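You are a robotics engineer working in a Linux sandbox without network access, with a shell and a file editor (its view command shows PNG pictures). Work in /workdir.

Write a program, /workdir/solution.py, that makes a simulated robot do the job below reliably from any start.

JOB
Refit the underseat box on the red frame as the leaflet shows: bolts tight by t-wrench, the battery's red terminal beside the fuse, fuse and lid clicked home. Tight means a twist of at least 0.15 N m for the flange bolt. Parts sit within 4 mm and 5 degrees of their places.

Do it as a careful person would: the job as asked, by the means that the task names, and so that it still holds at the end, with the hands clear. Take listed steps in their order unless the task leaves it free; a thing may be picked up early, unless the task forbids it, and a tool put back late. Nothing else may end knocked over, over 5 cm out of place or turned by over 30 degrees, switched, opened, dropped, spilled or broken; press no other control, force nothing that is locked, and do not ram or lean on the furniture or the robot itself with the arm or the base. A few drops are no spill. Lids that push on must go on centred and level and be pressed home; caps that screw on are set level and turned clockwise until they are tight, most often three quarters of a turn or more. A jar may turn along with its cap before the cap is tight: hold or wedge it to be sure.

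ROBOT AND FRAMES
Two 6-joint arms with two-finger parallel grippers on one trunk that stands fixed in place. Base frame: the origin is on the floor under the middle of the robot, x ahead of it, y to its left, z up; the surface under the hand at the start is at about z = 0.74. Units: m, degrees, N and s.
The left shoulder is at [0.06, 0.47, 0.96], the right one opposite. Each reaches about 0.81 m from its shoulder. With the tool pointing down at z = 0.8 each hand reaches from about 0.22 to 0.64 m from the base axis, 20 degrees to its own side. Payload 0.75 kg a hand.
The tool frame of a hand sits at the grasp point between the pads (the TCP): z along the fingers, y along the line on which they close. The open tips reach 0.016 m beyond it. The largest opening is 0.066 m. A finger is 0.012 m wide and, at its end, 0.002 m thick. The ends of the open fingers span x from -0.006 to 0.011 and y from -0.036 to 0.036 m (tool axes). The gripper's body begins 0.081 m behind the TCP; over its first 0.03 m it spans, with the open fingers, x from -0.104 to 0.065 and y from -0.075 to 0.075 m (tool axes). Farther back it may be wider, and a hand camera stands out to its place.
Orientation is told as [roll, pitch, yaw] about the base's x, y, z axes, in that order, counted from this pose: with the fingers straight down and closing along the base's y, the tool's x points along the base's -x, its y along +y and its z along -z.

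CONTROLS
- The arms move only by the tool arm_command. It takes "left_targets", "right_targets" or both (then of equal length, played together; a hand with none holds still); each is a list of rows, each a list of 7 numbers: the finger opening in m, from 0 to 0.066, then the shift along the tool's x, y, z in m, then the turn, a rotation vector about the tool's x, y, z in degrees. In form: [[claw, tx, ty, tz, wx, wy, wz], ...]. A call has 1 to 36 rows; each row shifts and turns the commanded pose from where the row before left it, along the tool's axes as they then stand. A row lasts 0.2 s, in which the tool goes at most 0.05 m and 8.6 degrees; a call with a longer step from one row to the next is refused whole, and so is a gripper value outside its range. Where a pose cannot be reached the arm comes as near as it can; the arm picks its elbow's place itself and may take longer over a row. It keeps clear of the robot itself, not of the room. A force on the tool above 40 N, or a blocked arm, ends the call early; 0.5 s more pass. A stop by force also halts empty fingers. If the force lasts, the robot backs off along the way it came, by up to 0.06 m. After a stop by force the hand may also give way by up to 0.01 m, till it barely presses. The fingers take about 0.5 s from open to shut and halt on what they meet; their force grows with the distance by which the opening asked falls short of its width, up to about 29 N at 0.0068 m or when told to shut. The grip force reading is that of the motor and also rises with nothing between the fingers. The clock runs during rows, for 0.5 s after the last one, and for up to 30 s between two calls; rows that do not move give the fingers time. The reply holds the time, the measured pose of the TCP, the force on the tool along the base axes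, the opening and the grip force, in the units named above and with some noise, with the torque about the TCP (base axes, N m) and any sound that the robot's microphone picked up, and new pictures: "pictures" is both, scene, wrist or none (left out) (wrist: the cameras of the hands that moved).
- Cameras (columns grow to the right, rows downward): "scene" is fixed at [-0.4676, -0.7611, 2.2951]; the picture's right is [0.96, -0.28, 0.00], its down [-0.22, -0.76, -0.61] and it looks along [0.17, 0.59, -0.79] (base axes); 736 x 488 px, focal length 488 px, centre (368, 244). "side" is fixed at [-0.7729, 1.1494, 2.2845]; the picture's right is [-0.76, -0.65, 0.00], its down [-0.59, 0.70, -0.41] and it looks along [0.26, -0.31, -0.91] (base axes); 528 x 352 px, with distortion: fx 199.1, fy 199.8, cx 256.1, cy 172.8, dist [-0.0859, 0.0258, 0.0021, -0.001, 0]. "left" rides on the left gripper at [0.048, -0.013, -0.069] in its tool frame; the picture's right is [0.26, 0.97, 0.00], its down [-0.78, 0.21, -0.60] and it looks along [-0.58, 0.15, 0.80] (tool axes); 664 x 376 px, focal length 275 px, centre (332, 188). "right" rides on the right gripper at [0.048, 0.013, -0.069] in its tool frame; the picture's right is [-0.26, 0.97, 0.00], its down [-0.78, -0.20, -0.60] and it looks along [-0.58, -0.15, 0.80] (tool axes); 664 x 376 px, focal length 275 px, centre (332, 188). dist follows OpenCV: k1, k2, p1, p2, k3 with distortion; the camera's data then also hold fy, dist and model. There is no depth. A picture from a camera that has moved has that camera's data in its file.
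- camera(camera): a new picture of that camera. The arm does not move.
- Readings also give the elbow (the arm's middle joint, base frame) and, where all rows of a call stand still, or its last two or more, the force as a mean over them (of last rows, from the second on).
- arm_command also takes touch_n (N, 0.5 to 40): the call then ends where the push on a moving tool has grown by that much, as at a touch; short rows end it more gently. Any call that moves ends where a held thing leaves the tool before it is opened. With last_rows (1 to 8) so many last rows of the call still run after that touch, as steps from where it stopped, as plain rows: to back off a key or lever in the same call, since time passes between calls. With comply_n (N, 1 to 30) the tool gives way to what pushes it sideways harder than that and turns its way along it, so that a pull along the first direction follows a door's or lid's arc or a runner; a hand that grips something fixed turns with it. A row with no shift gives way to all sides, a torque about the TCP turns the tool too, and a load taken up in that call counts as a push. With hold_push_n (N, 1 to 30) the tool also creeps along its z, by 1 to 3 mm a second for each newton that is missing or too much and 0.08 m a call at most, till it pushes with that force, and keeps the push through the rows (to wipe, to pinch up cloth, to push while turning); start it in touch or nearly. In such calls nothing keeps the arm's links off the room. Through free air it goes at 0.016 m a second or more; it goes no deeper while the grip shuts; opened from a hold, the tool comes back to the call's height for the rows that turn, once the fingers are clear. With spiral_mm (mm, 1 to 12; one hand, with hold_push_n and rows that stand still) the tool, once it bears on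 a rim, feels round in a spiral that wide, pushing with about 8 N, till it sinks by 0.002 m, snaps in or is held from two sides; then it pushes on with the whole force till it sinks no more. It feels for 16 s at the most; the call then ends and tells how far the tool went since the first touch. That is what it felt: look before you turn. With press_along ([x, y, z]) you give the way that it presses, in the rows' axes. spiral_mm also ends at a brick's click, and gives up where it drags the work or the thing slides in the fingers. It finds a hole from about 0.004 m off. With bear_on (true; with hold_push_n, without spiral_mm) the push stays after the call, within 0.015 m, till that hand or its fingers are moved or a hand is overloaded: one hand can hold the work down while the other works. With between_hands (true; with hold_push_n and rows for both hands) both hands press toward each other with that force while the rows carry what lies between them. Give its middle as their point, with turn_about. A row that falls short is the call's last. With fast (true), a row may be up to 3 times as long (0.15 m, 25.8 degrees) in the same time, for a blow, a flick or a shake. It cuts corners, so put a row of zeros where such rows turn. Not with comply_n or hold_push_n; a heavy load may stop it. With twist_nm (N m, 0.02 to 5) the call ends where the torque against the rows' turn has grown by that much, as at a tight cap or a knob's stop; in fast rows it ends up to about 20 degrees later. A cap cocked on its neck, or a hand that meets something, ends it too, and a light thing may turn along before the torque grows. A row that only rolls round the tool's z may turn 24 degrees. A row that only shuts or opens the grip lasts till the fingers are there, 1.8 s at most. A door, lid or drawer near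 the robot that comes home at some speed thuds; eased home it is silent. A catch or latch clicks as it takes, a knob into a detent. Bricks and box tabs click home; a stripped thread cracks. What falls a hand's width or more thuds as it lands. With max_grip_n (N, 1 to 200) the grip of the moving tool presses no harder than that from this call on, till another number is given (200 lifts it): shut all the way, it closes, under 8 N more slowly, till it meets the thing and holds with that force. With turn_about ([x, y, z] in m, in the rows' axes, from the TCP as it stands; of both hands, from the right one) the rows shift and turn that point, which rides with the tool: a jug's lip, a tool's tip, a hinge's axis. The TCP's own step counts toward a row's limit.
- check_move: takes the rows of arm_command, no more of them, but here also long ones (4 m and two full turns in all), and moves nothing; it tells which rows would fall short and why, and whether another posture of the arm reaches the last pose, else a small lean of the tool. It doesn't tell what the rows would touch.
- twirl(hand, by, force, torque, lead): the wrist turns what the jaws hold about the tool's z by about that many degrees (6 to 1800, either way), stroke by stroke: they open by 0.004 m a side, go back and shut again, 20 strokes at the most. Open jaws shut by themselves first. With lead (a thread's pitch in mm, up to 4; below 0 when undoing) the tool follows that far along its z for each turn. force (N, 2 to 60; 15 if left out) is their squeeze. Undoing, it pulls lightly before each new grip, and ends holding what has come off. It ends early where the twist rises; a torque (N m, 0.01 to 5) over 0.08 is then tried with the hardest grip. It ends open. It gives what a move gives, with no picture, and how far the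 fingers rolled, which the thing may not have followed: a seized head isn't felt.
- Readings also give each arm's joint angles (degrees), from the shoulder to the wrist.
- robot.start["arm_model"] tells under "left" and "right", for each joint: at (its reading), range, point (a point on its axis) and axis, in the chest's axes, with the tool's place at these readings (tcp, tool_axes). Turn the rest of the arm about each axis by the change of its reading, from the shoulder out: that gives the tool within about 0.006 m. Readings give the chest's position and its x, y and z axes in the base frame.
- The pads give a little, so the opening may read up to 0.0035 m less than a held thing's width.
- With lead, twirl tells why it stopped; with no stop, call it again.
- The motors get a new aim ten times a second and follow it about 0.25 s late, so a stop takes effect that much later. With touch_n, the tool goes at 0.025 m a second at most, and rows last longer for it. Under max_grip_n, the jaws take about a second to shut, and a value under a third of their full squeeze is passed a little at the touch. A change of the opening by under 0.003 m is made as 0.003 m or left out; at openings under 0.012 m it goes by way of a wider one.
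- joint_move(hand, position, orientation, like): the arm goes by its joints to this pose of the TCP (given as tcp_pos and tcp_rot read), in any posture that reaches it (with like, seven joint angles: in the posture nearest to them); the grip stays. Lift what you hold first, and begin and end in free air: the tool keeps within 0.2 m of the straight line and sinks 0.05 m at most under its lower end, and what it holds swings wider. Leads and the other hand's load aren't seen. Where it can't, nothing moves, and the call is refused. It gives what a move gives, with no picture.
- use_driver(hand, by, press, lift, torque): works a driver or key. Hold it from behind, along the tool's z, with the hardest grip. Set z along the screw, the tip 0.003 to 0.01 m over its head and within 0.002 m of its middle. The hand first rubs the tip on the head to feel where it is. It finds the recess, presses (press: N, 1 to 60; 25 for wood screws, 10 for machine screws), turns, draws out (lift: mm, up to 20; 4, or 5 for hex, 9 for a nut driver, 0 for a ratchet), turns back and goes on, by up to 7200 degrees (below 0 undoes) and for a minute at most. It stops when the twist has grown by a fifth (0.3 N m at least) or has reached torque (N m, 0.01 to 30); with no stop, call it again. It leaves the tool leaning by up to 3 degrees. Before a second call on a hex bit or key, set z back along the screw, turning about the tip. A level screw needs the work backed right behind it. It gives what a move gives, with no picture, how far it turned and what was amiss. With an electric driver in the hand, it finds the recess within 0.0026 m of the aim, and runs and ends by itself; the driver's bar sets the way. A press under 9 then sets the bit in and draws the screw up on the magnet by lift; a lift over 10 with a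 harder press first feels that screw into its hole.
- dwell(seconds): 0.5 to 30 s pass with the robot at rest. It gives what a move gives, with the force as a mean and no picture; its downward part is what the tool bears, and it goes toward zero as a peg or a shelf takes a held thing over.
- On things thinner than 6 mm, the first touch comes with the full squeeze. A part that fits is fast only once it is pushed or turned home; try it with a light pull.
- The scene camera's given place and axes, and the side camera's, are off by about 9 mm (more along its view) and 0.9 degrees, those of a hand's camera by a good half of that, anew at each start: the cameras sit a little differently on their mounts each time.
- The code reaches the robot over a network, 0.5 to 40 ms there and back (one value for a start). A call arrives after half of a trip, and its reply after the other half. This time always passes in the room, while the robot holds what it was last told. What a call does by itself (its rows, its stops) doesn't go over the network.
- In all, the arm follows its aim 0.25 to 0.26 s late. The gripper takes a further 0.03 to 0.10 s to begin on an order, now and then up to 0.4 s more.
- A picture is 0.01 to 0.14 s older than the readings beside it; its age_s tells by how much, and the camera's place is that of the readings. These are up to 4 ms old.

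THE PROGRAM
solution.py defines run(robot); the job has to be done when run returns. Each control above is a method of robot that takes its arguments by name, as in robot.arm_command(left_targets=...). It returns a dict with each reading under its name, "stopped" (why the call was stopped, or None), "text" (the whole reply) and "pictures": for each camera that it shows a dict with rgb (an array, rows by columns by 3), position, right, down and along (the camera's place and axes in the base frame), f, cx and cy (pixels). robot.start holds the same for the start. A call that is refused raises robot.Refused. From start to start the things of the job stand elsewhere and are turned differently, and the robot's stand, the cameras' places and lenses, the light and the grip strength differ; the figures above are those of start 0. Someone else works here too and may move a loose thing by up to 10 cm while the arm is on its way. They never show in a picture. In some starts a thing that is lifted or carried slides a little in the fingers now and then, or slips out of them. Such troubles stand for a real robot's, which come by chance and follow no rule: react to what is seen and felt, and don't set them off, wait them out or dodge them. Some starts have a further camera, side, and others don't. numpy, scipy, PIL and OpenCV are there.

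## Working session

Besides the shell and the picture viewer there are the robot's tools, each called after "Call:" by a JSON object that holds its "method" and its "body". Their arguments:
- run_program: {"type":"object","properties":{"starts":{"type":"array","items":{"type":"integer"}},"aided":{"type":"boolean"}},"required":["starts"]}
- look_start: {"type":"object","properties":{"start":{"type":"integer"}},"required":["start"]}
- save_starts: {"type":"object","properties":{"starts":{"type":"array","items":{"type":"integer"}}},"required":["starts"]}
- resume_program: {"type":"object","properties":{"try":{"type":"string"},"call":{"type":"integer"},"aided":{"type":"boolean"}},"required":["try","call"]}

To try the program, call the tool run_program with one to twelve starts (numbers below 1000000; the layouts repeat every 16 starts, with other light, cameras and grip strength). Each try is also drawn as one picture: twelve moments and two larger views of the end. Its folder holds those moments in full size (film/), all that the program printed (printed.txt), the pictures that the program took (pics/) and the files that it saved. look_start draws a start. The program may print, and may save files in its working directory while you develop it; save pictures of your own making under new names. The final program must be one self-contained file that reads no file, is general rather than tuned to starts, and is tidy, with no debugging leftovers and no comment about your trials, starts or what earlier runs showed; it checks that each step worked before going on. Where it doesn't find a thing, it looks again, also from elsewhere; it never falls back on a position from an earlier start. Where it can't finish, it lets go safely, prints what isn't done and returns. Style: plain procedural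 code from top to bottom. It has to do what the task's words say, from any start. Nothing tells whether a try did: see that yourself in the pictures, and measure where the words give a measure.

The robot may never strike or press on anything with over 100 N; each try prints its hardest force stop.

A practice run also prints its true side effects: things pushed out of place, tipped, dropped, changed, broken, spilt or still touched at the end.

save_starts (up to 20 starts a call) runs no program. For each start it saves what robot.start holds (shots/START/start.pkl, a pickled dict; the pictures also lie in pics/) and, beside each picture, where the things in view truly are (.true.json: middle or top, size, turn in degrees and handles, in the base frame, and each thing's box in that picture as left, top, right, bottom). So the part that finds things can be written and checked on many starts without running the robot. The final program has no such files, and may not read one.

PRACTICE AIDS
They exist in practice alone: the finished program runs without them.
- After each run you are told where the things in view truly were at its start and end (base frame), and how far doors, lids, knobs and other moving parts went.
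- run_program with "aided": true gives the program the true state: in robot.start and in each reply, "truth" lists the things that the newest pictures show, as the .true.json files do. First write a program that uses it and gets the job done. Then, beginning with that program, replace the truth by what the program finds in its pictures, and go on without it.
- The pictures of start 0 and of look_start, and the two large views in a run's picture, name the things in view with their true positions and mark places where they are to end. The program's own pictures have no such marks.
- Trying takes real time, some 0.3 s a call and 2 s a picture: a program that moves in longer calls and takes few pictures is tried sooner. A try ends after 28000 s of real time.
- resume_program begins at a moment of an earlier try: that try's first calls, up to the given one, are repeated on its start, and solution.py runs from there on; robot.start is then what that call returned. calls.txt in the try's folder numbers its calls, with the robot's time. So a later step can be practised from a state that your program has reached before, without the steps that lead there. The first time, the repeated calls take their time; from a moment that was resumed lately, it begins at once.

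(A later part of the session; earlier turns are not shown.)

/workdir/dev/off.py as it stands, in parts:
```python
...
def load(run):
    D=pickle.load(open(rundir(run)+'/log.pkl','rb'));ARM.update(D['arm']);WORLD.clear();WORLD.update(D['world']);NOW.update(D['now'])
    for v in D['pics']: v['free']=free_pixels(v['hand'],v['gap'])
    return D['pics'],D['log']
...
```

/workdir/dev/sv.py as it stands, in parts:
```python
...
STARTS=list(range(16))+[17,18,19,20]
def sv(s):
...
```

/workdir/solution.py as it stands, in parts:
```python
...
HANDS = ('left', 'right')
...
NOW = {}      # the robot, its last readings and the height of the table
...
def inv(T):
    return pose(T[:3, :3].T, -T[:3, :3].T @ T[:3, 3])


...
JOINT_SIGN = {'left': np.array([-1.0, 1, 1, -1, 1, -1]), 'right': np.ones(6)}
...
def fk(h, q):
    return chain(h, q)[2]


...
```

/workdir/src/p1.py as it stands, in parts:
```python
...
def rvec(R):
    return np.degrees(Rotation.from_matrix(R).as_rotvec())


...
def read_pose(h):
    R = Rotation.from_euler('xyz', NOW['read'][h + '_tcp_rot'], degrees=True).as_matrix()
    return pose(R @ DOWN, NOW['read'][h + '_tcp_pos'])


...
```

```bash
cd /workdir; cat src/p6.py src/p7.py src/p7a.py src/p8.py
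```

```text
# ------------------------------------------------ ways to hold and to move them

def tool_on(R, point, pad=PAD):
    """The pose of a tool that is turned by R and has its pads at a point."""
    return pose(R, point - R @ pad)


def facing(direction, closing):
    """The turn of a tool that points along a direction and closes along another."""
    z = unit(direction)
    y = unit(closing - z * (z @ closing))
    return np.c_[np.cross(y, z), y, z]


def grips(point, closing, leans, width, gap, dislike=0.0, direction=-Z, seats=True):
    """Grips on a point of a thing (mm), leaning about the line on which the fingers close. The fingers
    read `width` on it and open by `gap` to take it; `seats` tells if it can be fitted in such a grip."""
    return [dict(tool=tool_on(facing(rot(closing, -lean) @ direction, s * closing), np.array(point) * MM),
                 width=width * MM, gap=gap * MM, dislike=dislike + 0.4 * (min(abs(lean), 60) / 45) ** 2, seats=seats)
            for lean in leans for s in (1, -1)]


def wall_grips(x, side):
    outward = rz(5.6 * side) @ rot(X, -4.5 * side) @ Y * side
    downward = rz(5.6 * side) @ rot(X, -4.5 * side) @ -Z
    rim = np.array([x, side * (99.6 + 0.098 * x), 109.4])
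    return grips(rim + 24 * downward, outward, (-30, -20, -10, 0, 10, 20, 30), 3.5, 30, abs(x - 10) / 40, downward)


BOLT_RESTS = [ry(106) @ rz(30), ry(100), ry(65), ry(65) @ rz(30), ry(180)]
LEANS = list(product([0], (0, -8, 8, -15, 15)))
SKEWS = list(product((0, -15, 15, -30, 30), (0, -12, 12)))
KIND = dict(
    box=dict(model=BOX, blocks=box_blocks, mass=0.5, centre=(0, 0, 50), rests=[np.eye(3)], rise=0.04,
             doubt=[1, 1, 1, 4, 1, 1], skews=[(0, 0)],
             grips=[g for x in (-5, 20, 45) for side in (1, -1) for g in wall_grips(x, side)]),
    battery=dict(model=BATTERY, blocks=battery_blocks, mass=0.45, centre=(0, 0, 42), rests=[np.eye(3)], rise=0.04,
                 doubt=[2, 1, 2, 2, 3, 2], skews=LEANS,
                 grips=grips((0, 0, 70), X, (-42, -35, -25, -12, 0, 12, 25, 35, 42), 38.5, 60)),
    lid=dict(model=LID, blocks=lid_blocks, mass=0.05, centre=(5, 0, 3), rests=[np.eye(3)], rise=0.04,
             doubt=[2, 1, 2, 2, 3, 2], skews=LEANS,
             grips=grips((21, 0, 11), X, (-42, -35, -25, -12, 0, 12, 25, 35, 42), 9, 26)),
    fuse=dict(model=FUSE, blocks=fuse_blocks, mass=0.01, centre=(0, 0, 17), rests=[ry(87), np.eye(3)], rise=0.035,
              doubt=[1, 0.5, 1, 1, 4, 3], skews=SKEWS,
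              grips=grips((0, 0, 28), Y, (-30, -20, -10, 0, 10, 20, 30), 20.5, 34)
              + grips((0, 0, 27), Y, (-43, 43), 20.5, 34, seats=False)
              + grips((0, 0, 24), Y, (-115, -90, -65, 65, 90, 115), 20.5, 34, seats=False)
              + grips((0, 0, 24), X, (-115, -90, -65, -43, 43, 65, 90, 115), 15, 28, 0.3, seats=False)
              + grips((0, 0, 17), Z, (-25, 0, 25), 33.5, 48, 1.5, X, False)
              + grips((0, 0, 17), Z, (-25, 0, 25), 33.5, 48, 1.5, -X, False)),
    bolt=dict(model=BOLT, blocks=bolt_blocks, mass=0.01, centre=(0, 0, 3), rests=[ry(106)], rise=0.035,
              doubt=[0.7, 0.4, 0.7, 2, 4, 3], skews=SKEWS, held=BOLT_END,
              grips=grips((0, 0, 3.5), Y, (22, 35, 48, 55, 60, 63), 12.6, 24)[1::2]
              + grips((0, 0, 3.5), Y, (35, 50, 63, 80, 93, 106, 120, 137, 150), 12.6, 24, seats=False)
              + grips((0, 0, 3.5), Y, (65, 80, 93, 106, 120, 137, 150), 12.6, 19, 1, seats=False)
              + grips((0, 0, -7), Y, (80, 106, 128, 148), 4.3, 12, 1.5, seats=False)
              + grips((0, 0, -0.5), Z, (-20, 0, 20), 18.5, 28, 2, X, False)))


def kind(name):
    return KIND[name.split()[0]]


def outline(name):
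    points = kind(name)['model']['points']
    return points[::len(points) // 150 + 1]


def resting(model, R, place):
    """The pose of a shape that is turned by R and lies on the surface at `place`."""
    points = model['points'] @ R.T
    return pose(R, place - [*(points[:, :2].min(0) + points[:, :2].max(0)) / 2, min(points[:, 2].min(), 0)])


def effort(h, name, poses, grip, gap):
    """How awkward it is to lead a thing through some poses in a grip; infinite where it can't be done."""
    tools = [P @ grip['tool'] for P in poses]
    q = solve(h, tools[0], parked(h)) if abs(tools[0][2, 1]) < 0.3 and tools[0][2, 2] < -0.4 else None
    rest = None if q is None else trace(h, q, tools[1:])
    if rest is None:
        return np.inf
    room = least_room(h, [q] + rest, gap, (name, 'other arm', 'load'), 0.002)
    qs = np.array([q] + rest)
    stretch, straight_wrist = max(0, 40 - qs[:, 2].min()) / 15, max(0, 25 - np.abs(qs[:, 4]).min()) / 8
    crowded = max(0, 0.006 - room) / 0.002
    return grip['dislike'] + stretch ** 2 + straight_wrist ** 2 + crowded ** 2 if room > 0.0005 else np.inf


def lifts(P, height):
    return [up(z) @ P for z in np.linspace(0.003, height, int(height / 0.04) + 2)]


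def rest_places(name, near):
    """Poses in which a thing can be put down on the way: on the table and clear of the rest."""
    spots = NOW['spots'][distances(NOW['spots'], (name, 'table')) > 0.025]
    reach = np.array([np.linalg.norm(spots - SHOULDER[h], axis=1) for h in HANDS])
    room = np.minimum(distances(spots + 0.05 * Z, (name, 'table')), 0.09)
    wishes = [reach.max(0), np.linalg.norm(spots - near, axis=1), *np.abs(reach - 0.55)]
    places = []
    for R, yaw in product(kind(name)['rests'], range(0, 360, 20)):
        P = resting(kind(name)['model'], rz(yaw) @ R, np.zeros(3))
        points = at(P, outline(name))
        chosen = []
        for wish in wishes:
            order = np.argsort(wish - 3 * room + 0.2 * wishes[0])[:150]
            spot = next((s for s in spots[order] if distances(points + s, (name, 'table')).min() > 0.008), None)
            if spot is not None and all(np.linalg.norm(spot - other) > 0.05 for other in chosen):
                chosen.append(spot)
        places += [shift(spot) @ P for spot in chosen]
    return places


def efforts(h, name, grip, endings, places):
    """The effort of fitting a thing by each of the endings in a grip, and of having it at each place."""
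    return np.array([effort(h, name, way, grip, grip['width'] + 0.005) if grip['seats'] else np.inf for way in endings]
                    + [effort(h, name, lifts(P, kind(name)['rise']), grip, grip['gap']) for P in places])


def plan(name, P, endings, chance=0.0):
    """How to take a thing at P so that it gets to its place with the least effort, directly or by way of
    places where it is taken anew. Gives the hand, the grip, the tool's pose, those places and what is
    left to do from each. With no endings the thing only has to be put aside."""
    keys = [(h, grip) for h in HANDS for grip in kind(name)['grips']]
    places, n = rest_places(name, P[:3, 3]), len(endings)
    table = np.array([efforts(h, name, grip, endings, places) for h, grip in keys])
    left = np.r_[np.zeros(n), np.full(len(places), np.inf if n else 0)]
    for _ in range(3 if n else 0):
        left[n:] = (table[:, n:] + (table + left).min(1, keepdims=True)).min(0) + 3
    if name.startswith('bolt'):
        P = pose(rz(bearing(P[:3, 2])) @ ry(slant(P[:3, 2])), P[:3, 3])
    spins = range(0, 360, 20) if name.startswith('bolt') and P[2, 2] < -0.9 else [0]
    options = []
    for (k, (h, grip)), spin, (yaw, lean) in product(enumerate(keys), spins, kind(name)['skews']):
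        skew = abs(yaw) / 8 + abs(lean) / 5
        bound = (table[k] + left)[n if skew else 0:].min(initial=np.inf) + skew + RANDOM.uniform(0, chance)
        S = P @ pose(rz(spin))
        T = S @ grip['tool']
        S = about(at(T, PAD), rz(yaw) @ rot(np.cross(Z, T[:3, 1]), lean)) @ S
        options.append((bound, h, dict(grip, seats=grip['seats'] and not skew), S))
    best = (np.inf,)
    for bound, h, grip, S in sorted(options, key=lambda option: option[0]):
        if bound + grip['dislike'] < best[0]:
            total = bound + effort(h, name, lifts(S, kind(name)['rise']), grip, grip['gap'])
            best = min(best, (total, h, grip, S @ grip['tool']), key=lambda b: b[0])
    if np.isinf(best[0]):
        raise Failed('no hand can bring the %s to its place' % name)
    return (*best[1:], places, left)


# ------------------------------------------------- survey and calibration

def survey(h):
    """Pictures of one half of the bench from high up, in postures that differ as much as they can."""
    chosen = [ARM[h]['q']]
    for y, x in product((0.55, 0.4, 0.25, 0.1, -0.05), (0.28, 0.4, 0.52, 0.64)):
        tries = (solve(h, look_pose(h, np.array([x, y * SIDE[h], NOW['table']]), *how), parked(h), 10)
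                 for how in RANDOM.uniform((0.26, 0, -180, -180), (0.5, 42, 180, 180), (400, 4)))
        options = [q for q in tries if q is not None and -80 < q[0] * SIDE[h] < 25 and abs(q[3]) < 110
                   and abs(q[5]) < 130 and 0.02 < clearance(h, q, 0.066) < 0.07]
        options.sort(key=lambda q: np.linalg.norm((q - chosen) * [1, 2, 1.5, 1, 1, 0.5], axis=1).min())
        chosen += options[-1:]
    views, left = [], chosen[1:]
    while left:
        travel(h, left.pop(np.argmin(np.abs(left - ARM[h]['q']).max(1))), 0.066)
        views.append(snap(h))
    park(h)
    return views


def plan_view(view, image, corner, size, z, pixel):
    """An image of a view as seen from above on the level z: rows run along x, columns along y.
    Gives it, the part of it that the view covers, and the map from it to the picture."""
    camera = view['camera']
    to_picture = LENS @ camera[:3, :3].T @ np.c_[Y * pixel, X * pixel, np.r_[corner, z] - camera[:3, 3]]
    flat, free = (cv2.warpPerspective(layer, to_picture, size[::-1], flags=cv2.INTER_LINEAR | cv2.WARP_INVERSE_MAP)
                  for layer in (image, view['free']))
    rows, columns = np.ogrid[:size[0], :size[1]]
    depth = to_picture[2, 0] * columns + to_picture[2, 1] * rows + to_picture[2, 2]
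    return flat, (free > 0) & (depth > 0.02) & (depth < 0.65), to_picture


def features(view):
    """Marks that can be recognised from another side: their rays in the camera's frame, and their looks."""
    corner = on_plane(view['camera'], [[332, 130]], NOW['table'])[0, :2] - 0.4
    grey = cv2.cvtColor(view['rgb'], cv2.COLOR_RGB2GRAY)
    flat, covered, to_picture = plan_view(view, grey, corner, (800, 800), NOW['table'], MM)
    sift = cv2.SIFT_create(2500, contrastThreshold=0.008, edgeThreshold=8, enable_precise_upscale=True)
    found = sift.detect(cv2.GaussianBlur(flat, (0, 0), 0.6), cv2.erode(np.uint8(covered), np.ones((11, 11))))
    keys = [cv2.KeyPoint(*place, size, 0, 0, octave) for place, size, octave
            in sorted({(k.pt, k.size, k.octave) for k in found}) if 2 < size < 18]
    if len(keys) < 2:
        return np.zeros((0, 3)), np.zeros((0, 128), np.float32)
    keys, looks = sift.compute(flat, keys)
    sights = unit(np.array([(*k.pt, 1) for k in keys]) @ (np.linalg.inv(LENS) @ to_picture).T)
    return sights, np.sqrt(looks / (looks.sum(1, keepdims=True) + 1e-9))


def matches(views):
    """The marks that two views share: for each, the two views' numbers and the two rays."""
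    marks = [features(view) for view in views]
    ground = []
    for view, (sights, _) in zip(views, marks):
        d = sights @ view['camera'][:3, :3].T
        ground.append(view['camera'][:3, 3] + d * (NOW['table'] + 0.02 - view['camera'][2, 3]) / d[:, 2:])
    rows = []
    for i, j in combinations(range(len(views)), 2):
        if min(len(ground[i]), len(ground[j])) > 10 and apart(views[i]['camera'], views[j]['camera']) > 0.03:
            alike = (marks[i][1] @ marks[j][1].T) * (cdist(ground[i], ground[j]) < 0.12)
            a, b = np.arange(len(alike)), alike.argmax(1)
            second, first = np.partition(alike, -2, axis=1)[:, -2:].T
            a = a[(alike.argmax(0)[b] == a) & (first > 0.9) & (1 - first < 0.55 * (1 - second))]
            rows += [(i, j, marks[i][0][k], marks[j][0][b[k]], len(a)) for k in a if len(a) > 7]
    return [np.array(column) for column in zip(*rows)]


def meetings(cameras, i, j, sights_i, sights_j):
    """Where the two rays of each match meet, by how many pixels they miss, and the pixels per m of height."""
    a, b = (np.einsum('nij,nj->ni', cameras[k, :3, :3], s) for k, s in ((i, sights_i), (j, sights_j)))
    base, normal = cameras[j, :3, 3] - cameras[i, :3, 3], np.cross(a, b)
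    square = np.sum(normal ** 2, 1) + 1e-6
    far_a, far_b = (np.sum(np.cross(base, d) * normal, 1) / square for d in (b, a))
    points = cameras[i, :3, 3] + (a * far_a[:, None] + base + b * far_b[:, None]) / 2
    spread = np.hypot(*(np.linalg.norm(np.cross(base, d), axis=1) for d in (a, b)))
    return points, FOCAL * np.sum(base * normal, 1) / spread, FOCAL * np.sqrt(square) / 0.5


def calibrate(views):
    """Find how each arm leans, how far its joints are off and how its camera sits, so that all views agree
    with each other and with a level bench. Gives the marks' places."""
    i, j, sights_i, sights_j, shared = matches(views)
    doubt = np.tile([1, 1, 0.7, 0.3, 0.3, 0.02] + [1, 1, 1, 2.5, 2.5, 2] + [4, 4, 9, 0.3, 0.3, 0.3], 2)

    def observe(x):
        for h, part in zip(HANDS, x.reshape(2, 3, 6)):
            ARM[h].update(base=shift(SHOULDER[h]) @ twist(part[0]) @ shift(-SHOULDER[h]), offsets=part[1],
                          mount=MOUNT[h] @ twist(part[2]))
        cameras = np.array([tool_at(v['hand'], v['q']) @ ARM[v['hand']]['mount'] for v in views])
        points, misses, sharpness = meetings(cameras, i, j, sights_i, sights_j)
        return np.r_[misses, (points[:, 2] - NOW['table']) * sharpness], points

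    x = np.zeros(36)
    for scale in (40, 25, 15, 10, 6, 4, 3, 2, 1.5, 1, 0.9, 0.8, 0.8, 0.8):
        slopes = np.transpose([observe(x + step)[0] for step in np.diag(doubt) * 0.01])
        errors, points = observe(x)
        slopes = (slopes - errors[:, None]) / 0.01
        on_bench = (np.abs(points[:, 2] - NOW['table']) < 0.004) * (scale < 1) * 0.5
        weights = np.r_[np.ones(len(i)), on_bench] / np.tile(1 + shared / 20, 2) / (1 + (errors / scale) ** 2) ** 2
        x -= doubt * np.linalg.solve((slopes.T * weights) @ slopes + np.eye(36), (slopes.T * weights) @ errors + x / doubt)
    errors, points = observe(x)
    for view in views:
        place_view(view)
    good = np.abs(errors[:len(i)]) < 1
    NOW['dbg'] = dict(x=x, n=len(i), good=good.mean(), med=np.median(np.abs(errors[:len(i)][good])), cov=np.linalg.inv((slopes.T * weights) @ slopes + np.eye(36)), doubt=doubt, per=np.bincount(np.r_[i[good], j[good]], minlength=len(views)))
    return points[good]


# ------------------------------------------------------ taking and putting

def put(name, P):
    """Note where a thing is."""
    PLACE[name] = P
    WORLD[name] = kind(name)['blocks'](P)


def lowest(h, T, gap, name, most=0.003):
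    """The tool's pose T, raised just enough for the fingers to stay off what is around."""
    poses = [up(z) @ T for z in np.arange(0, most + 1e-6, 0.0005)]
    return max(poses, key=lambda U: min(distances(at(U, hand_points(gap)), (name,)).min(), 0.0005))


def pinch(h, T, gap):
    """Lower the tool to T with the fingers open by `gap`, shut them and give their opening."""
    line(h, up(0.008) @ T, gap, step=0.008)
    learn(h)
    settle(h, up(0.008) @ T, tolerance=0.0007, tries=4)
    line(h, T, step=0.003)
    settle(h, T, tolerance=0.001, tries=2)
    return grip(h, 0)


def carry(h, name, I):
    """Note that a hand holds a thing, whose pose in the tool frame is I."""
    K = kind(name)
    hold(h, at(I, outline(name)), K['mass'], at(I, np.array(K['centre']) * MM), I[:3, 3])
    ARM[h].update(thing=name, inside=I)
    WORLD.pop(name, None)


def check_hold(h, how):
    """Make sure that a hand still holds its thing, and see how it sits between the fingers."""
    name = ARM[h]['thing']
    if abs(opening(h) - how['width']) > 0.0015 + 0.2 * how['width'] or opening(h) < 0.001:
        raise Failed('the %s is not in the hand' % name)
    if how['seats']:
        view = snap(h)
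        view['camera'] = ARM[h]['mount']
        model = kind(name).get('held', kind(name)['model'])
        I, score = refine([view], model, ARM[h]['inside'], kind(name)['doubt'])
        print('   hold', name, desc(inv(ARM[h]['inside']) @ I), score)
        if score > 0.15:
            carry(h, name, I)


def take(h, name, how, T):
    """Pick a thing up from where it is known to be, with the tool at T."""
    K, P = kind(name), PLACE[name]
    q = solve(h, up(K['rise']) @ T, solve(h, T, parked(h)), 1.5)
    travel(h, q, next((gap for gap in (0.066, 0.045) if clearance(h, q, gap) > 0.006), how['gap']))
    seen, score = refine([snap(h)], K['model'], P, [1.2, 1.2, 0.3, 0.3, 0.3, K['doubt'][5]], pull=0.005)
    print('   pre', name, desc(seen @ inv(P) @ shift(P[:3, 3]) @ shift(-P[:3, 3])), (seen - P)[:3, 3] * 1000, score)
    if score < 0.12:
        raise Failed('the %s is not where it was' % name)
    T = seen @ inv(P) @ T
    put(name, seen)
    pinch(h, lowest(h, T, how['gap'], name), how['gap'])
    carry(h, name, shift((inv(here(h)) @ T)[:3, 3] * [1, 0, 1]) @ inv(how['tool']))
    line(h, up(K['rise']) @ T, step=0.008)
    check_hold(h, how)


def let_go(h, gap, rise):
    """Open the fingers and raise the hand."""
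    hold(h)
    ARM[h]['thing'] = None
    follow(h, [joints(h)], gap)
    line(h, up(rise) @ goal(h), step=0.008)


def put_down(h, how, P):
    name, rise = ARM[h]['thing'], kind(ARM[h]['thing'])['rise']
    T = lowest(h, P @ inv(ARM[h]['inside']), how['gap'], name)
    PLACE[name] = P
    travel(h, solve(h, up(rise) @ T, solve(h, T, parked(h)), 1.5))
    line(h, T, step=0.005)
    let_go(h, how['gap'], rise)
    put(name, P)


def fetch(name, endings):
    """Get a thing into a hand, in a grip in which it can be fitted; gives the hand, the grip and the ending."""
    for leg in range(5):
        locate(name)
        h, how, T, places, left = plan(name, PLACE[name], endings)
        park(OTHER[h])
        take(h, name, how, T)
        costs = efforts(h, name, dict(how, tool=inv(ARM[h]['inside'])), endings, places) + left
        if np.isinf(costs.min()):
            costs = efforts(h, name, how, endings, places) + left
        if costs.argmin() < len(endings):
            return h, how, endings[costs.argmin()]
        put_down(h, how, places[costs.argmin() - len(endings)])
    raise Failed('the %s could not be brought into a good grip' % name)


def enter(h, P, mouth, entry, play, lever):
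    """Lower the held thing toward P until it is `entry` inside an opening whose mouth is `mouth` above P.
    Where it lands on the rim, try again beside that place."""
    I = ARM[h]['inside']
    ahead = unit((P @ inv(I))[:3, 0] * [1, 1, 0])
    beside = np.cross(Z, ahead)
    for a, b in [(0, 0), (1, 0), (-1, 0), (0, 1), (0, -1), (1, 1), (-1, -1), (1, -1), (-1, 1), (2, 0), (-2, 0)]:
        T = shift((a * ahead + b * beside) * play) @ P @ inv(I)
        line(h, up(mouth + 0.004) @ T, step=0.008)
        learn(h)
        settle(h, up(mouth + 0.003) @ T, I[:3, 3], 0.3 * play + 0.0001, lever, 6)
        line(h, up(mouth - entry) @ T, step=0.003)
        print('   enter', a, b, desc(inv(P) @ here(h) @ I))
        if (here(h) @ I)[2, 3] < P[2, 3] + mouth - entry / 2:
            return shift((here(h) - T)[:3, 3] * [1, 1, 0]) @ T
    raise Failed('the %s does not go in' % ARM[h]['thing'])
```

```bash
cd /workdir; cat dev/dbg.py dev/off.py dev/sv.py dev/mk.sh dev/e24.py tmp/t9.py tmp/t13.py dev/old_p6.py
```

```text
import pickle,time,traceback
np.set_printoptions(suppress=True,linewidth=200,precision=3)
LOG=[];PICS=[];SEEN=set()
_call,_snap=call,snap
def call(control,**kw):
    r=_call(control,**kw)
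    if 'truth' in r: NOW['truth']=r['truth']
    for l in r['text'].split('\n'):
        k=l.split(':')[0]
        if not any(s in k for s in('_tcp','_force','_torque','_gap','_joint','_elbow','chest','allow a turn','mean force','age_s','camera','picture','taken','stops so far')) and k!='t' and l.strip(): print('   [%d %s] %s'%(len(LOG)+1,control,l[:300]))
    LOG.append((control,kw,{k:v for k,v in r.items() if k not in('pictures',)}))
    return r
def snap(h):
    v=_snap(h);v['call']=len(LOG);v['truth']=NOW.get('truth');v['t']=NOW['read']['t'];v['other']=joints(OTHER[h]);PICS.append(v);return v
def dump():
    pickle.dump(dict(log=LOG,pics=[{k:x for k,x in v.items() if isinstance(k,str) and k!='free'} for v in PICS],arm=ARM,world=WORLD,now={k:v for k,v in NOW.items() if k!='robot'}),open('log.pkl','wb'))
def desc(T): return '%s tilt %.1f az %.1f yaw %.1f'%((T[:3,3]*1000).round(1),slant(T[:3,2]),bearing(T[:3,2]),bearing(T[:3,0]))
def show(tag,h):
    r=NOW['read'];print('[%d]'%len(LOG),tag,'t',r['t'],'pad',(at(here(h),PAD)*1000).round(1),'miss',((at(here(h),PAD)-at(goal(h),PAD))*1000).round(1),'dq',(joints(h)-ARM[h]['q']).round(1),'F',r[h+'_wrist_force'],'M',r[h+'_ft_torque'],'gap',r[h+'_finger_gap'],r[h+'_finger_force'])
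def tell(*names):
    for t in NOW.get('truth') or []:
        if any(n in t['name'] for n in names): print('   truth',t['name'],t['centre'],t['yaw'],t['tilt'],{k:v for k,v in t.items() if k not in('name','centre','yaw','tilt','size','box','foot_top_z')})
_settle=settle
def settle(h,T,point=PAD,*a,**k):
    n=len(LOG);r=_settle(h,T,point,*a,**k)
    print('   settle',r,len(LOG)-n,((at(here(h),point)-at(T,point))*1000).round(1),rvec((here(h)@inv(T))[:3,:3]).round(1));return r
"offline access to the program's functions"
import pickle,sys,glob,time,json
for _f in sorted(glob.glob('/workdir/src/p*.py')): exec(compile(open(_f).read(),_f,'exec'))
exec(open('/workdir/dev/c0.py').read().split('def cal0')[0])
np.set_printoptions(precision=4,suppress=True,linewidth=200)
class Dummy:
    def __init__(s,n): s.start=pickle.load(open(f'/workdir/shots/{n}/start.pkl','rb'))
    def joint_move(s,**k): return s.start
def cal0():
    for h in HANDS: ARM[h]['base'],ARM[h]['offsets'],ARM[h]['mount']=[np.array(a) for a in CAL0[h]]
begin(Dummy(0));cal0()
def rundir(run): return glob.glob('/workdir/runs/%03d_*'%int(run))[0] if str(run).isdigit() else '/workdir/runs/'+run
def oldviews(run,calls=None):
    L=pickle.load(open(rundir(run)+'/log.pkl','rb'));V=[]
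    for i,(n,kw,e,cmd) in enumerate(L):
        if 't' in e: NOW['read']=e
        for h,p in e.get('pictures',{}).items():
            if h in HANDS and (calls is None or i in calls): V.append(place_view(dict(hand=h,rgb=p['rgb'],q=joints(h),gap=opening(h),call=i)))
    return V
def gam(im,g=0.7): return (255*(im/255)**g).astype(np.uint8)
def overlay(v,model,T,size=300,margin=12,g=0.8,solids=(),col=(0,255,0)):
    P,n,w=seen_edges(v,model,T,solids);al=project(v['camera'],at(T,model['points']))
    c=np.clip((al.min(0)+al.max(0))/2,0,[663,375]);r=min(np.ptp(al,axis=0).max()/2+margin,330);s=size/(2*r)
    M=np.array([[s,0,size/2-s*c[0]],[0,s,size/2-s*c[1]]])
    im=cv2.warpAffine(gam(v['rgb'],g),M,(size,size),flags=cv2.INTER_CUBIC)
    for p in project(v['camera'],P)*s+M[:,2]: cv2.circle(im,tuple(np.clip(p*4,-9999,9999).round().astype(int).tolist()),4,col,-1,shift=2)
    return im
def sheet(ims,cols=4,sc=1,labels=None,out='/workdir/tmp/a.png'):
    ims=[cv2.resize(np.ascontiguousarray(i),None,fx=sc,fy=sc,interpolation=cv2.INTER_AREA if sc<1 else cv2.INTER_CUBIC) for i in ims]
    h=max(i.shape[0] for i in ims);w=max(i.shape[1] for i in ims)
    M=np.zeros((h*((len(ims)+cols-1)//cols),w*cols,3),np.uint8)
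    for j,i in enumerate(ims):
        if i.ndim==2: i=np.dstack([i]*3)
        i=i.copy()
        if labels is not None: cv2.putText(i,str(labels[j]),(3,14),0,0.5,(255,255,0),1)
        M[(j//cols)*h:(j//cols)*h+i.shape[0],(j%cols)*w:(j%cols)*w+i.shape[1]]=i
    cv2.imwrite(out,M[:,:,::-1])
def desc(T): return '%s tilt %.1f az %.1f yaw %.1f'%((T[:3,3]*1000).round(1),slant(T[:3,2]),bearing(T[:3,2]),bearing(T[:3,0]))
def load(run):
    D=pickle.load(open(rundir(run)+'/log.pkl','rb'));ARM.update(D['arm']);WORLD.clear();WORLD.update(D['world']);NOW.update(D['now'])
    for v in D['pics']: v['free']=free_pixels(v['hand'],v['gap'])
    return D['pics'],D['log']
def views0():
    "the 153 calibrated views of start 0 before anything was moved"
    V,R,*_=pickle.load(open('/workdir/tmp/kba_full.pkl','rb'));W=[]
    for v,T in zip(V,R[0]): W.append(dict(hand=v['h'],rgb=v['rgb'],camera=T,gap=v['gap'],free=free_pixels(v['h'],v['gap']),call=len(W)))
    return W
def seeing(V,p,far=0.3,border=40):
    out=[]
    for v in V:
        u=project(v['camera'],p);d=np.linalg.norm(v['camera'][:3,3]-p)
        if d<far and border<u[0]<664-border and border<u[1]<376-border and v['free'][int(u[1]),int(u[0])] and (p-v['camera'][:3,3])@v['camera'][:3,2]>0: out.append((d,len(out),v))
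    return [v for _,_,v in sorted(out)]
def fitdims(groups,build,p,spread,steps=(1,0.5,0.25),solids=()):
    "groups: list of [views,T]"
    p=dict(p)
    def sc(p):
        m=build(**p);return np.mean([edge_scores(V,m,T,np.zeros((1,6)),0,solids)[0][0] for V,T in groups])
    for st in steps:
        for g in groups: g[1]=refine(g[0],build(**p),g[1],spread,(1,0,0,0),solids)[0]
        best=sc(p)
        for k in p:
            for d in(st,-st):
                while True:
                    n=dict(p);n[k]+=d;s=sc(n)
                    if s<=best: break
                    p,best=n,s
        print(p,round(best,4),[desc(g[1]) for g in groups])
    return p
def ortho(v,O,ex,ey,w,h,res):
    W,H=int(w/res),int(h/res);T=v['camera']
    A=np.c_[np.array(ex)*res,np.array(ey)*res,np.array(O)-np.array(ex)*res*(W-1)/2-np.array(ey)*res*(H-1)/2-T[:3,3]]
    return cv2.warpPerspective(v['rgb'],LENS@T[:3,:3].T@A,(W,H),flags=cv2.INTER_CUBIC|cv2.WARP_INVERSE_MAP)
def grid(im,res,step=0.01,c=(0,0),sg=(1,1)):
    im=im.copy();H,W=im.shape[:2]
    us=[[(int(round((k*step-c[ax])*sg[ax]/res+(N-1)/2)),k) for k in range(-200,200)] for ax,N in((0,W),(1,H))]
    for ax,N in((0,W),(1,H)):
        us[ax]=[(u,k) for u,k in us[ax] if 0<=u<N]
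        for u,k in us[ax]:
            if k%2==0: cv2.putText(im,str(int(round(k*step*1000))),(u-10,12) if ax==0 else (2,u+4),0,0.35,(0,255,255),1)
    for u,_ in us[0]:
        for w,_ in us[1]: im[w,u]=(0,255,0)
    return im
"calibrated survey views"
exec(open('/workdir/dev/off.py').read())
sys.path.insert(0,'/workdir/dev');from truth import W
STARTS=list(range(16))+[17,18,19,20]
def sv(s):
    V,L=load('%s_start%d'%('036' if 1<=s<=12 else '037',s));A,P=pickle.load(open('/workdir/tmp/cal_%d.pkl'%s,'rb'));ARM.update(A);WORLD.clear();PLACE.clear()
    for v in V: place_view(v)
    T={}
    for v in V:
        for t in v['truth'] or []: T[t['name'],tuple(np.round(np.array(t['centre'])/0.01).astype(int))]=t
    TT=[]
    for t in T.values():
        if not any(u['name']==t['name'] and np.linalg.norm(np.subtract(u['centre'],t['centre']))<0.005 for u in TT): TT.append(t)
    return V,P,TT
#!/bin/bash
# usage: mk.sh [dev modules...]  -> solution.py = src/p*.py + dev modules
cd /workdir; f=""; for a in "$@"; do f="$f dev/$a.py"; done; cat src/p*.py $f > solution.py; python -c "import ast;ast.parse(open('solution.py').read())"
def run(robot):
    begin(robot);I=np.eye(4)
    try:
        WORLD['room']=[block(I,(150,900),(-900,900),(0,935)),block(I,(720,900),(-900,900),(0,1100)),block(I,(-600,600),(-1000,-620),(0,2000)),block(I,(-150,60),(-100,100),(0,1500))]
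        t=time.time()
        park('right');print(time.time()-t)
        for h in HANDS: survey(h);print(time.time()-t,NOW['read']['t'])
    finally: dump()
exec(open('/workdir/dev/off.py').read())
import os
def name(s): return '%s_start%d'%('036' if 1<=s<=12 else '037',s)
for s in map(int,sys.argv[1:]):
    V,L=load(name(s));t=time.time()
    P=calibrate(V);D=NOW['dbg']
    print(s,'t %.0f'%(time.time()-t),D['n'],'good %.2f med %.2f'%(D['good'],D['med']),'min views',np.sort(D['per'])[:8])
    print(D['x'].reshape(2,-1).round(2));print((np.sqrt(np.diag(D['cov']))*D['doubt']).reshape(2,-1).round(2))
    print('   z hist',np.histogram(P[:,2],np.arange(0.7335,0.756,0.001))[0])
    pickle.dump((dict(ARM),P),open('/workdir/tmp/cal_%d.pkl'%s,'wb'))
exec(open('/workdir/dev/sv.py').read())
def model(h,q,p):
    S=shift(SHOULDER[h]);pre=S@twist(p[3])@inv(S)
    q2=ik(h,pre@fk(h,q)@twist(p[4]),q,-50)
    if q2 is None: q2=q
    return S@twist(p[0])@inv(S)@fk(h,q2+p[1])@MOUNT[h]@twist(p[2])
for s in map(int,sys.argv[1:]):
    V,P,T=sv(s)
    i,j,a,b,n=matches(V);N=len(i)
    def obs(x):
        x=x.reshape(2,5,6);C=np.array([model(v['hand'],v['q'],x[int(v['hand']=='right')]) for v in V]);p,m,sh=meetings(C,i,j,a,b);return np.r_[m,(p[:,2]-0.74)*sh],p
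    o=[1,1,1,2.5,2.5,2];m=[4,4,9,.3,.3,.3];z=[1e-4]*6
    for tag,d in(('base',[2,2,1,.3,.3,.02]+o+m+z+z),('pre3',z+o+m+[15,15,15,1e-4,1e-4,1e-4]+z),('pre6',z+o+m+[15,15,15,1,1,1]+z),('all',[2,2,1,.3,.3,.02]+o+m+[15,15,15,1,1,1]+[5,5,5,1,1,1])):
        d=np.tile(d,2);x=np.zeros(60);use=np.flatnonzero(d>1e-3)
        for sc in(40,25,15,10,6,4,3,2,1.5,1,.9,.8,.8,.8):
            e,p=obs(x);J=np.transpose([obs(x+st)[0]-e for st in (np.diag(d)*0.01)[use]])/0.01
            w=np.r_[np.ones(N),(np.abs(p[:,2]-0.74)<0.004)*(sc<1)*0.5]/np.tile(1+n/20,2)/(1+(e/sc)**2)**2
            x[use]-=d[use]*np.linalg.solve((J.T*w)@J+np.eye(len(use)),(J.T*w)@e+x[use]/d[use])
        e,p=obs(x);e=e[:N];print(s,tag,'cost %.1f'%np.sum(e**2/(1+(e/.8)**2)/(1+n/20)),np.percentile(np.abs(e),[25,50,75]).round(3))
        for r in x[use].reshape(2,-1): print('      ',r.round(2))


# ---------------------------------------------------------------- the bolts

BOLT = shape(1.5, prism(ring(5.77, 6), 1.3, 9), prism(ring(7, 24), 0, 1.3, True), prism(ring(2.5, 16), -10, 0, True))
BOLT_RESTS = ((106, 30), (100, 0), (65, 0), (65, 30), (180, 0))    # tilt of the axis, turn of the head


def resting(model, R, place):
    """The pose of a shape that is turned by R and lies on the surface at `place`."""
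    points = model['points'] @ R.T
    return pose(R, place - [*(points[:, :2].min(0) + points[:, :2].max(0)) / 2, points[:, 2].min()])


def fit_bolt(views, place, reach=4, solids=()):
    """The pose and score of a bolt that lies within `reach` mm of a place on a surface."""
    grid = np.pad(lattice((-reach, reach), (-reach, reach), (0, 0), 0.8) / MM, ((0, 0), (0, 3)))
    found = []
    for tilt, roll in BOLT_RESTS:
        for yaw in range(0, 60 if tilt == 180 else 360, 15):
            T = resting(BOLT, rz(yaw) @ ry(tilt) @ rz(roll), place)
            scores = edge_scores(views, BOLT, T, grid, 1, solids)[0]
            found.append((scores.max(), shift(grid[scores.argmax(), :3] * MM) @ T))
    found.sort(key=lambda f: -f[0])
    fits = [refine(views, BOLT, T, [0.8, 0.8, 0.5, 3, 3, 5], (1, 1, 0, 0, 0), solids) for _, T in found[:5]]
    return max(fits, key=lambda f: f[1])


def tool_on(R, point, pad=PAD):
    """The pose of a tool that is turned by R and has its pads at a point."""
    return pose(R, point - R @ pad)


def facing(direction, closing):
    """The turn of a tool that points along a direction and closes along another."""
    z = unit(direction)
    y = unit(closing - z * (z @ closing))
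    return np.c_[np.cross(y, z), y, z]


def lowered(T, floor):
    """A tool's pose, moved along its fingers until their tips are at the height `floor`."""
    return T @ up((floor - at(T, FINGER[:6])[:, 2].min()) / T[2, 2])


def pinch(h, T, gap, rise=0.03):
    """Go to T from above with the fingers open by `gap`, shut them and give their opening."""
    travel(h, solve(h, up(rise) @ T, solve(h, T)), gap)
    line(h, up(0.008) @ T, step=0.008)
    learn(h)
    settle(h, up(0.008) @ T)
    line(h, T, step=0.003)
    settle(h, T, tolerance=0.0007, tries=3)
    return grip(h, 0)
```

```bash
cd /workdir; export OMP_NUM_THREADS=1; cat > tmp/t14.py <<'E'
exec(open('/workdir/dev/sv.py').read())
for s in STARTS:
    V,L=load('%s_start%d'%('036' if 1<=s<=12 else '037',s))
    out=[]
    for h in HANDS:
        D=[]
        for c,kw,r in L:
            if 'left_tcp_pos' in r:
                NOW['read']=r;q=np.delete(r[h+'_joint angles'],2)*JOINT_SIGN[h];A=fk(h,q);B=read_pose(h)
                D.append(np.r_[(B-A)[:3,3]*1000,rvec((B@inv(A))[:3,:3])])
        D=np.array(D);out.append('%s %s'%(D.mean(0).round(2),D.std(0).round(2)))
    print(s,r.get('chest position'),*out)
E
python tmp/t14.py
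```

```text
0 [-0.0, -0.0001, 0.9599] [-0.02 -0.04  0.03 -0.02  0.01  0.04] [0.2  0.24 0.29 0.06 0.06 0.04] [ 0.06  0.05  0.11  0.01 -0.04 -0.08] [0.16 0.18 0.25 0.04 0.07 0.04]
1 [0.0, 0.0, 0.9601] [ 0.16  0.    0.13 -0.   -0.02  0.04] [0.18 0.23 0.23 0.05 0.06 0.05] [-0.01 -0.02  0.05  0.   -0.02 -0.05] [0.19 0.24 0.23 0.05 0.06 0.06]
2 [-0.0, 0.0, 0.9598] [-0.07 -0.03 -0.05 -0.01  0.03  0.04] [0.18 0.19 0.32 0.05 0.06 0.05] [ 0.07 -0.01  0.01  0.01 -0.03 -0.05] [0.17 0.19 0.26 0.06 0.06 0.06]
3 [-0.0001, 0.0001, 0.96] [ 0.12  0.01  0.13 -0.01 -0.03  0.04] [0.21 0.21 0.28 0.05 0.06 0.05] [ 0.06 -0.08 -0.08  0.01  0.01 -0.06] [0.17 0.2  0.25 0.05 0.08 0.05]
4 [0.0002, 0.0001, 0.9599] [-0.04  0.04  0.08 -0.01  0.01  0.07] [0.19 0.2  0.24 0.04 0.05 0.05] [ 0.07 -0.01  0.04  0.01 -0.   -0.05] [0.18 0.18 0.28 0.05 0.07 0.04]
5 [-0.0, -0.0, 0.96] [ 0.02 -0.04  0.03 -0.02 -0.01  0.06] [0.15 0.29 0.25 0.06 0.06 0.05] [ 0.01  0.06 -0.02  0.03 -0.01 -0.03] [0.2  0.17 0.27 0.05 0.06 0.05]
6 [-0.0002, -0.0, 0.9597] [ 0.01  0.01  0.03 -0.   -0.03  0.03] [0.14 0.23 0.23 0.04 0.07 0.05] [ 0.07  0.05  0.05  0.   -0.01 -0.03] [0.21 0.18 0.25 0.04 0.05 0.04]
7 [0.0, 0.0002, 0.9601] [ 0.03  0.14 -0.08 -0.01  0.01  0.06] [0.17 0.25 0.22 0.06 0.05 0.05] [ 0.19 -0.07  0.04  0.01 -0.03 -0.07] [0.22 0.22 0.21 0.05 0.06 0.05]
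8 [0.0, 0.0001, 0.96] [ 0.11  0.    0.04 -0.01 -0.02  0.02] [0.21 0.23 0.28 0.05 0.07 0.05] [ 0.12 -0.05  0.2   0.01 -0.05 -0.07] [0.24 0.24 0.26 0.05 0.07 0.05]
9 [-0.0002, -0.0001, 0.96] [ 0.03 -0.04  0.1  -0.02 -0.03  0.03] [0.19 0.22 0.21 0.05 0.06 0.05] [-0.03  0.08  0.03  0.03 -0.01 -0.03] [0.16 0.22 0.23 0.05 0.05 0.05]
10 [0.0001, -0.0002, 0.9601] [ 0.12 -0.11 -0.04 -0.03 -0.01  0.05] [0.25 0.2  0.28 0.05 0.06 0.05] [ 0.14 -0.18  0.01 -0.01 -0.03 -0.07] [0.21 0.2  0.29 0.06 0.07 0.04]
11 [-0.0001, -0.0, 0.9601] [ 0.04 -0.03  0.04 -0.03 -0.01  0.03] [0.2  0.22 0.27 0.06 0.06 0.06] [ 0.1   0.02  0.24  0.01 -0.03 -0.07] [0.17 0.17 0.28 0.05 0.05 0.05]
12 [0.0001, -0.0002, 0.9601] [ 0.07 -0.02  0.13 -0.01 -0.03  0.06] [0.2  0.23 0.29 0.05 0.06 0.05] [ 0.06  0.02  0.14  0.   -0.02 -0.03] [0.18 0.2  0.31 0.03 0.07 0.04]
13 [0.0001, 0.0, 0.96] [ 0.09 -0.09  0.06 -0.02 -0.02  0.03] [0.16 0.21 0.23 0.04 0.07 0.05] [ 0.1  -0.02  0.07 -0.   -0.03 -0.06] [0.21 0.18 0.29 0.05 0.06 0.06]
14 [0.0001, 0.0001, 0.96] [ 0.06  0.06  0.14 -0.01 -0.03  0.05] [0.19 0.17 0.31 0.04 0.07 0.05] [-0.01  0.03  0.04  0.02 -0.01 -0.08] [0.2  0.21 0.19 0.05 0.05 0.04]
15 [0.0001, -0.0001, 0.9601] [ 0.11  0.02  0.01 -0.01 -0.02  0.04] [0.2  0.22 0.33 0.05 0.06 0.05] [ 0.1   0.03  0.05  0.02 -0.02 -0.04] [0.2  0.21 0.27 0.04 0.07 0.06]
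17 [0.0, 0.0001, 0.9601] [ 0.05  0.03  0.02 -0.   -0.01  0.05] [0.2  0.23 0.28 0.05 0.08 0.06] [-0.03  0.13 -0.09  0.02 -0.   -0.02] [0.16 0.2  0.29 0.06 0.06 0.05]
18 [0.0, 0.0001, 0.9598] [ 0.02  0.03  0.08 -0.03 -0.03  0.08] [0.21 0.18 0.2  0.05 0.05 0.05] [ 0.02 -0.07  0.01 -0.   -0.04 -0.04] [0.19 0.23 0.26 0.06 0.07 0.04]
19 [-0.0001, -0.0, 0.9598] [ 0.04  0.01  0.01 -0.01 -0.01  0.04] [0.19 0.21 0.27 0.05 0.05 0.05] [-0.01 -0.02  0.01  0.   -0.01 -0.05] [0.2  0.23 0.26 0.04 0.07 0.05]
20 [-0.0002, 0.0001, 0.9598] [ 0.15 -0.03  0.07 -0.01 -0.02  0.04] [0.25 0.23 0.22 0.04 0.05 0.05] [ 0.08 -0.05  0.04 -0.   -0.02 -0.03] [0.19 0.22 0.28 0.06 0.07 0.05]
```

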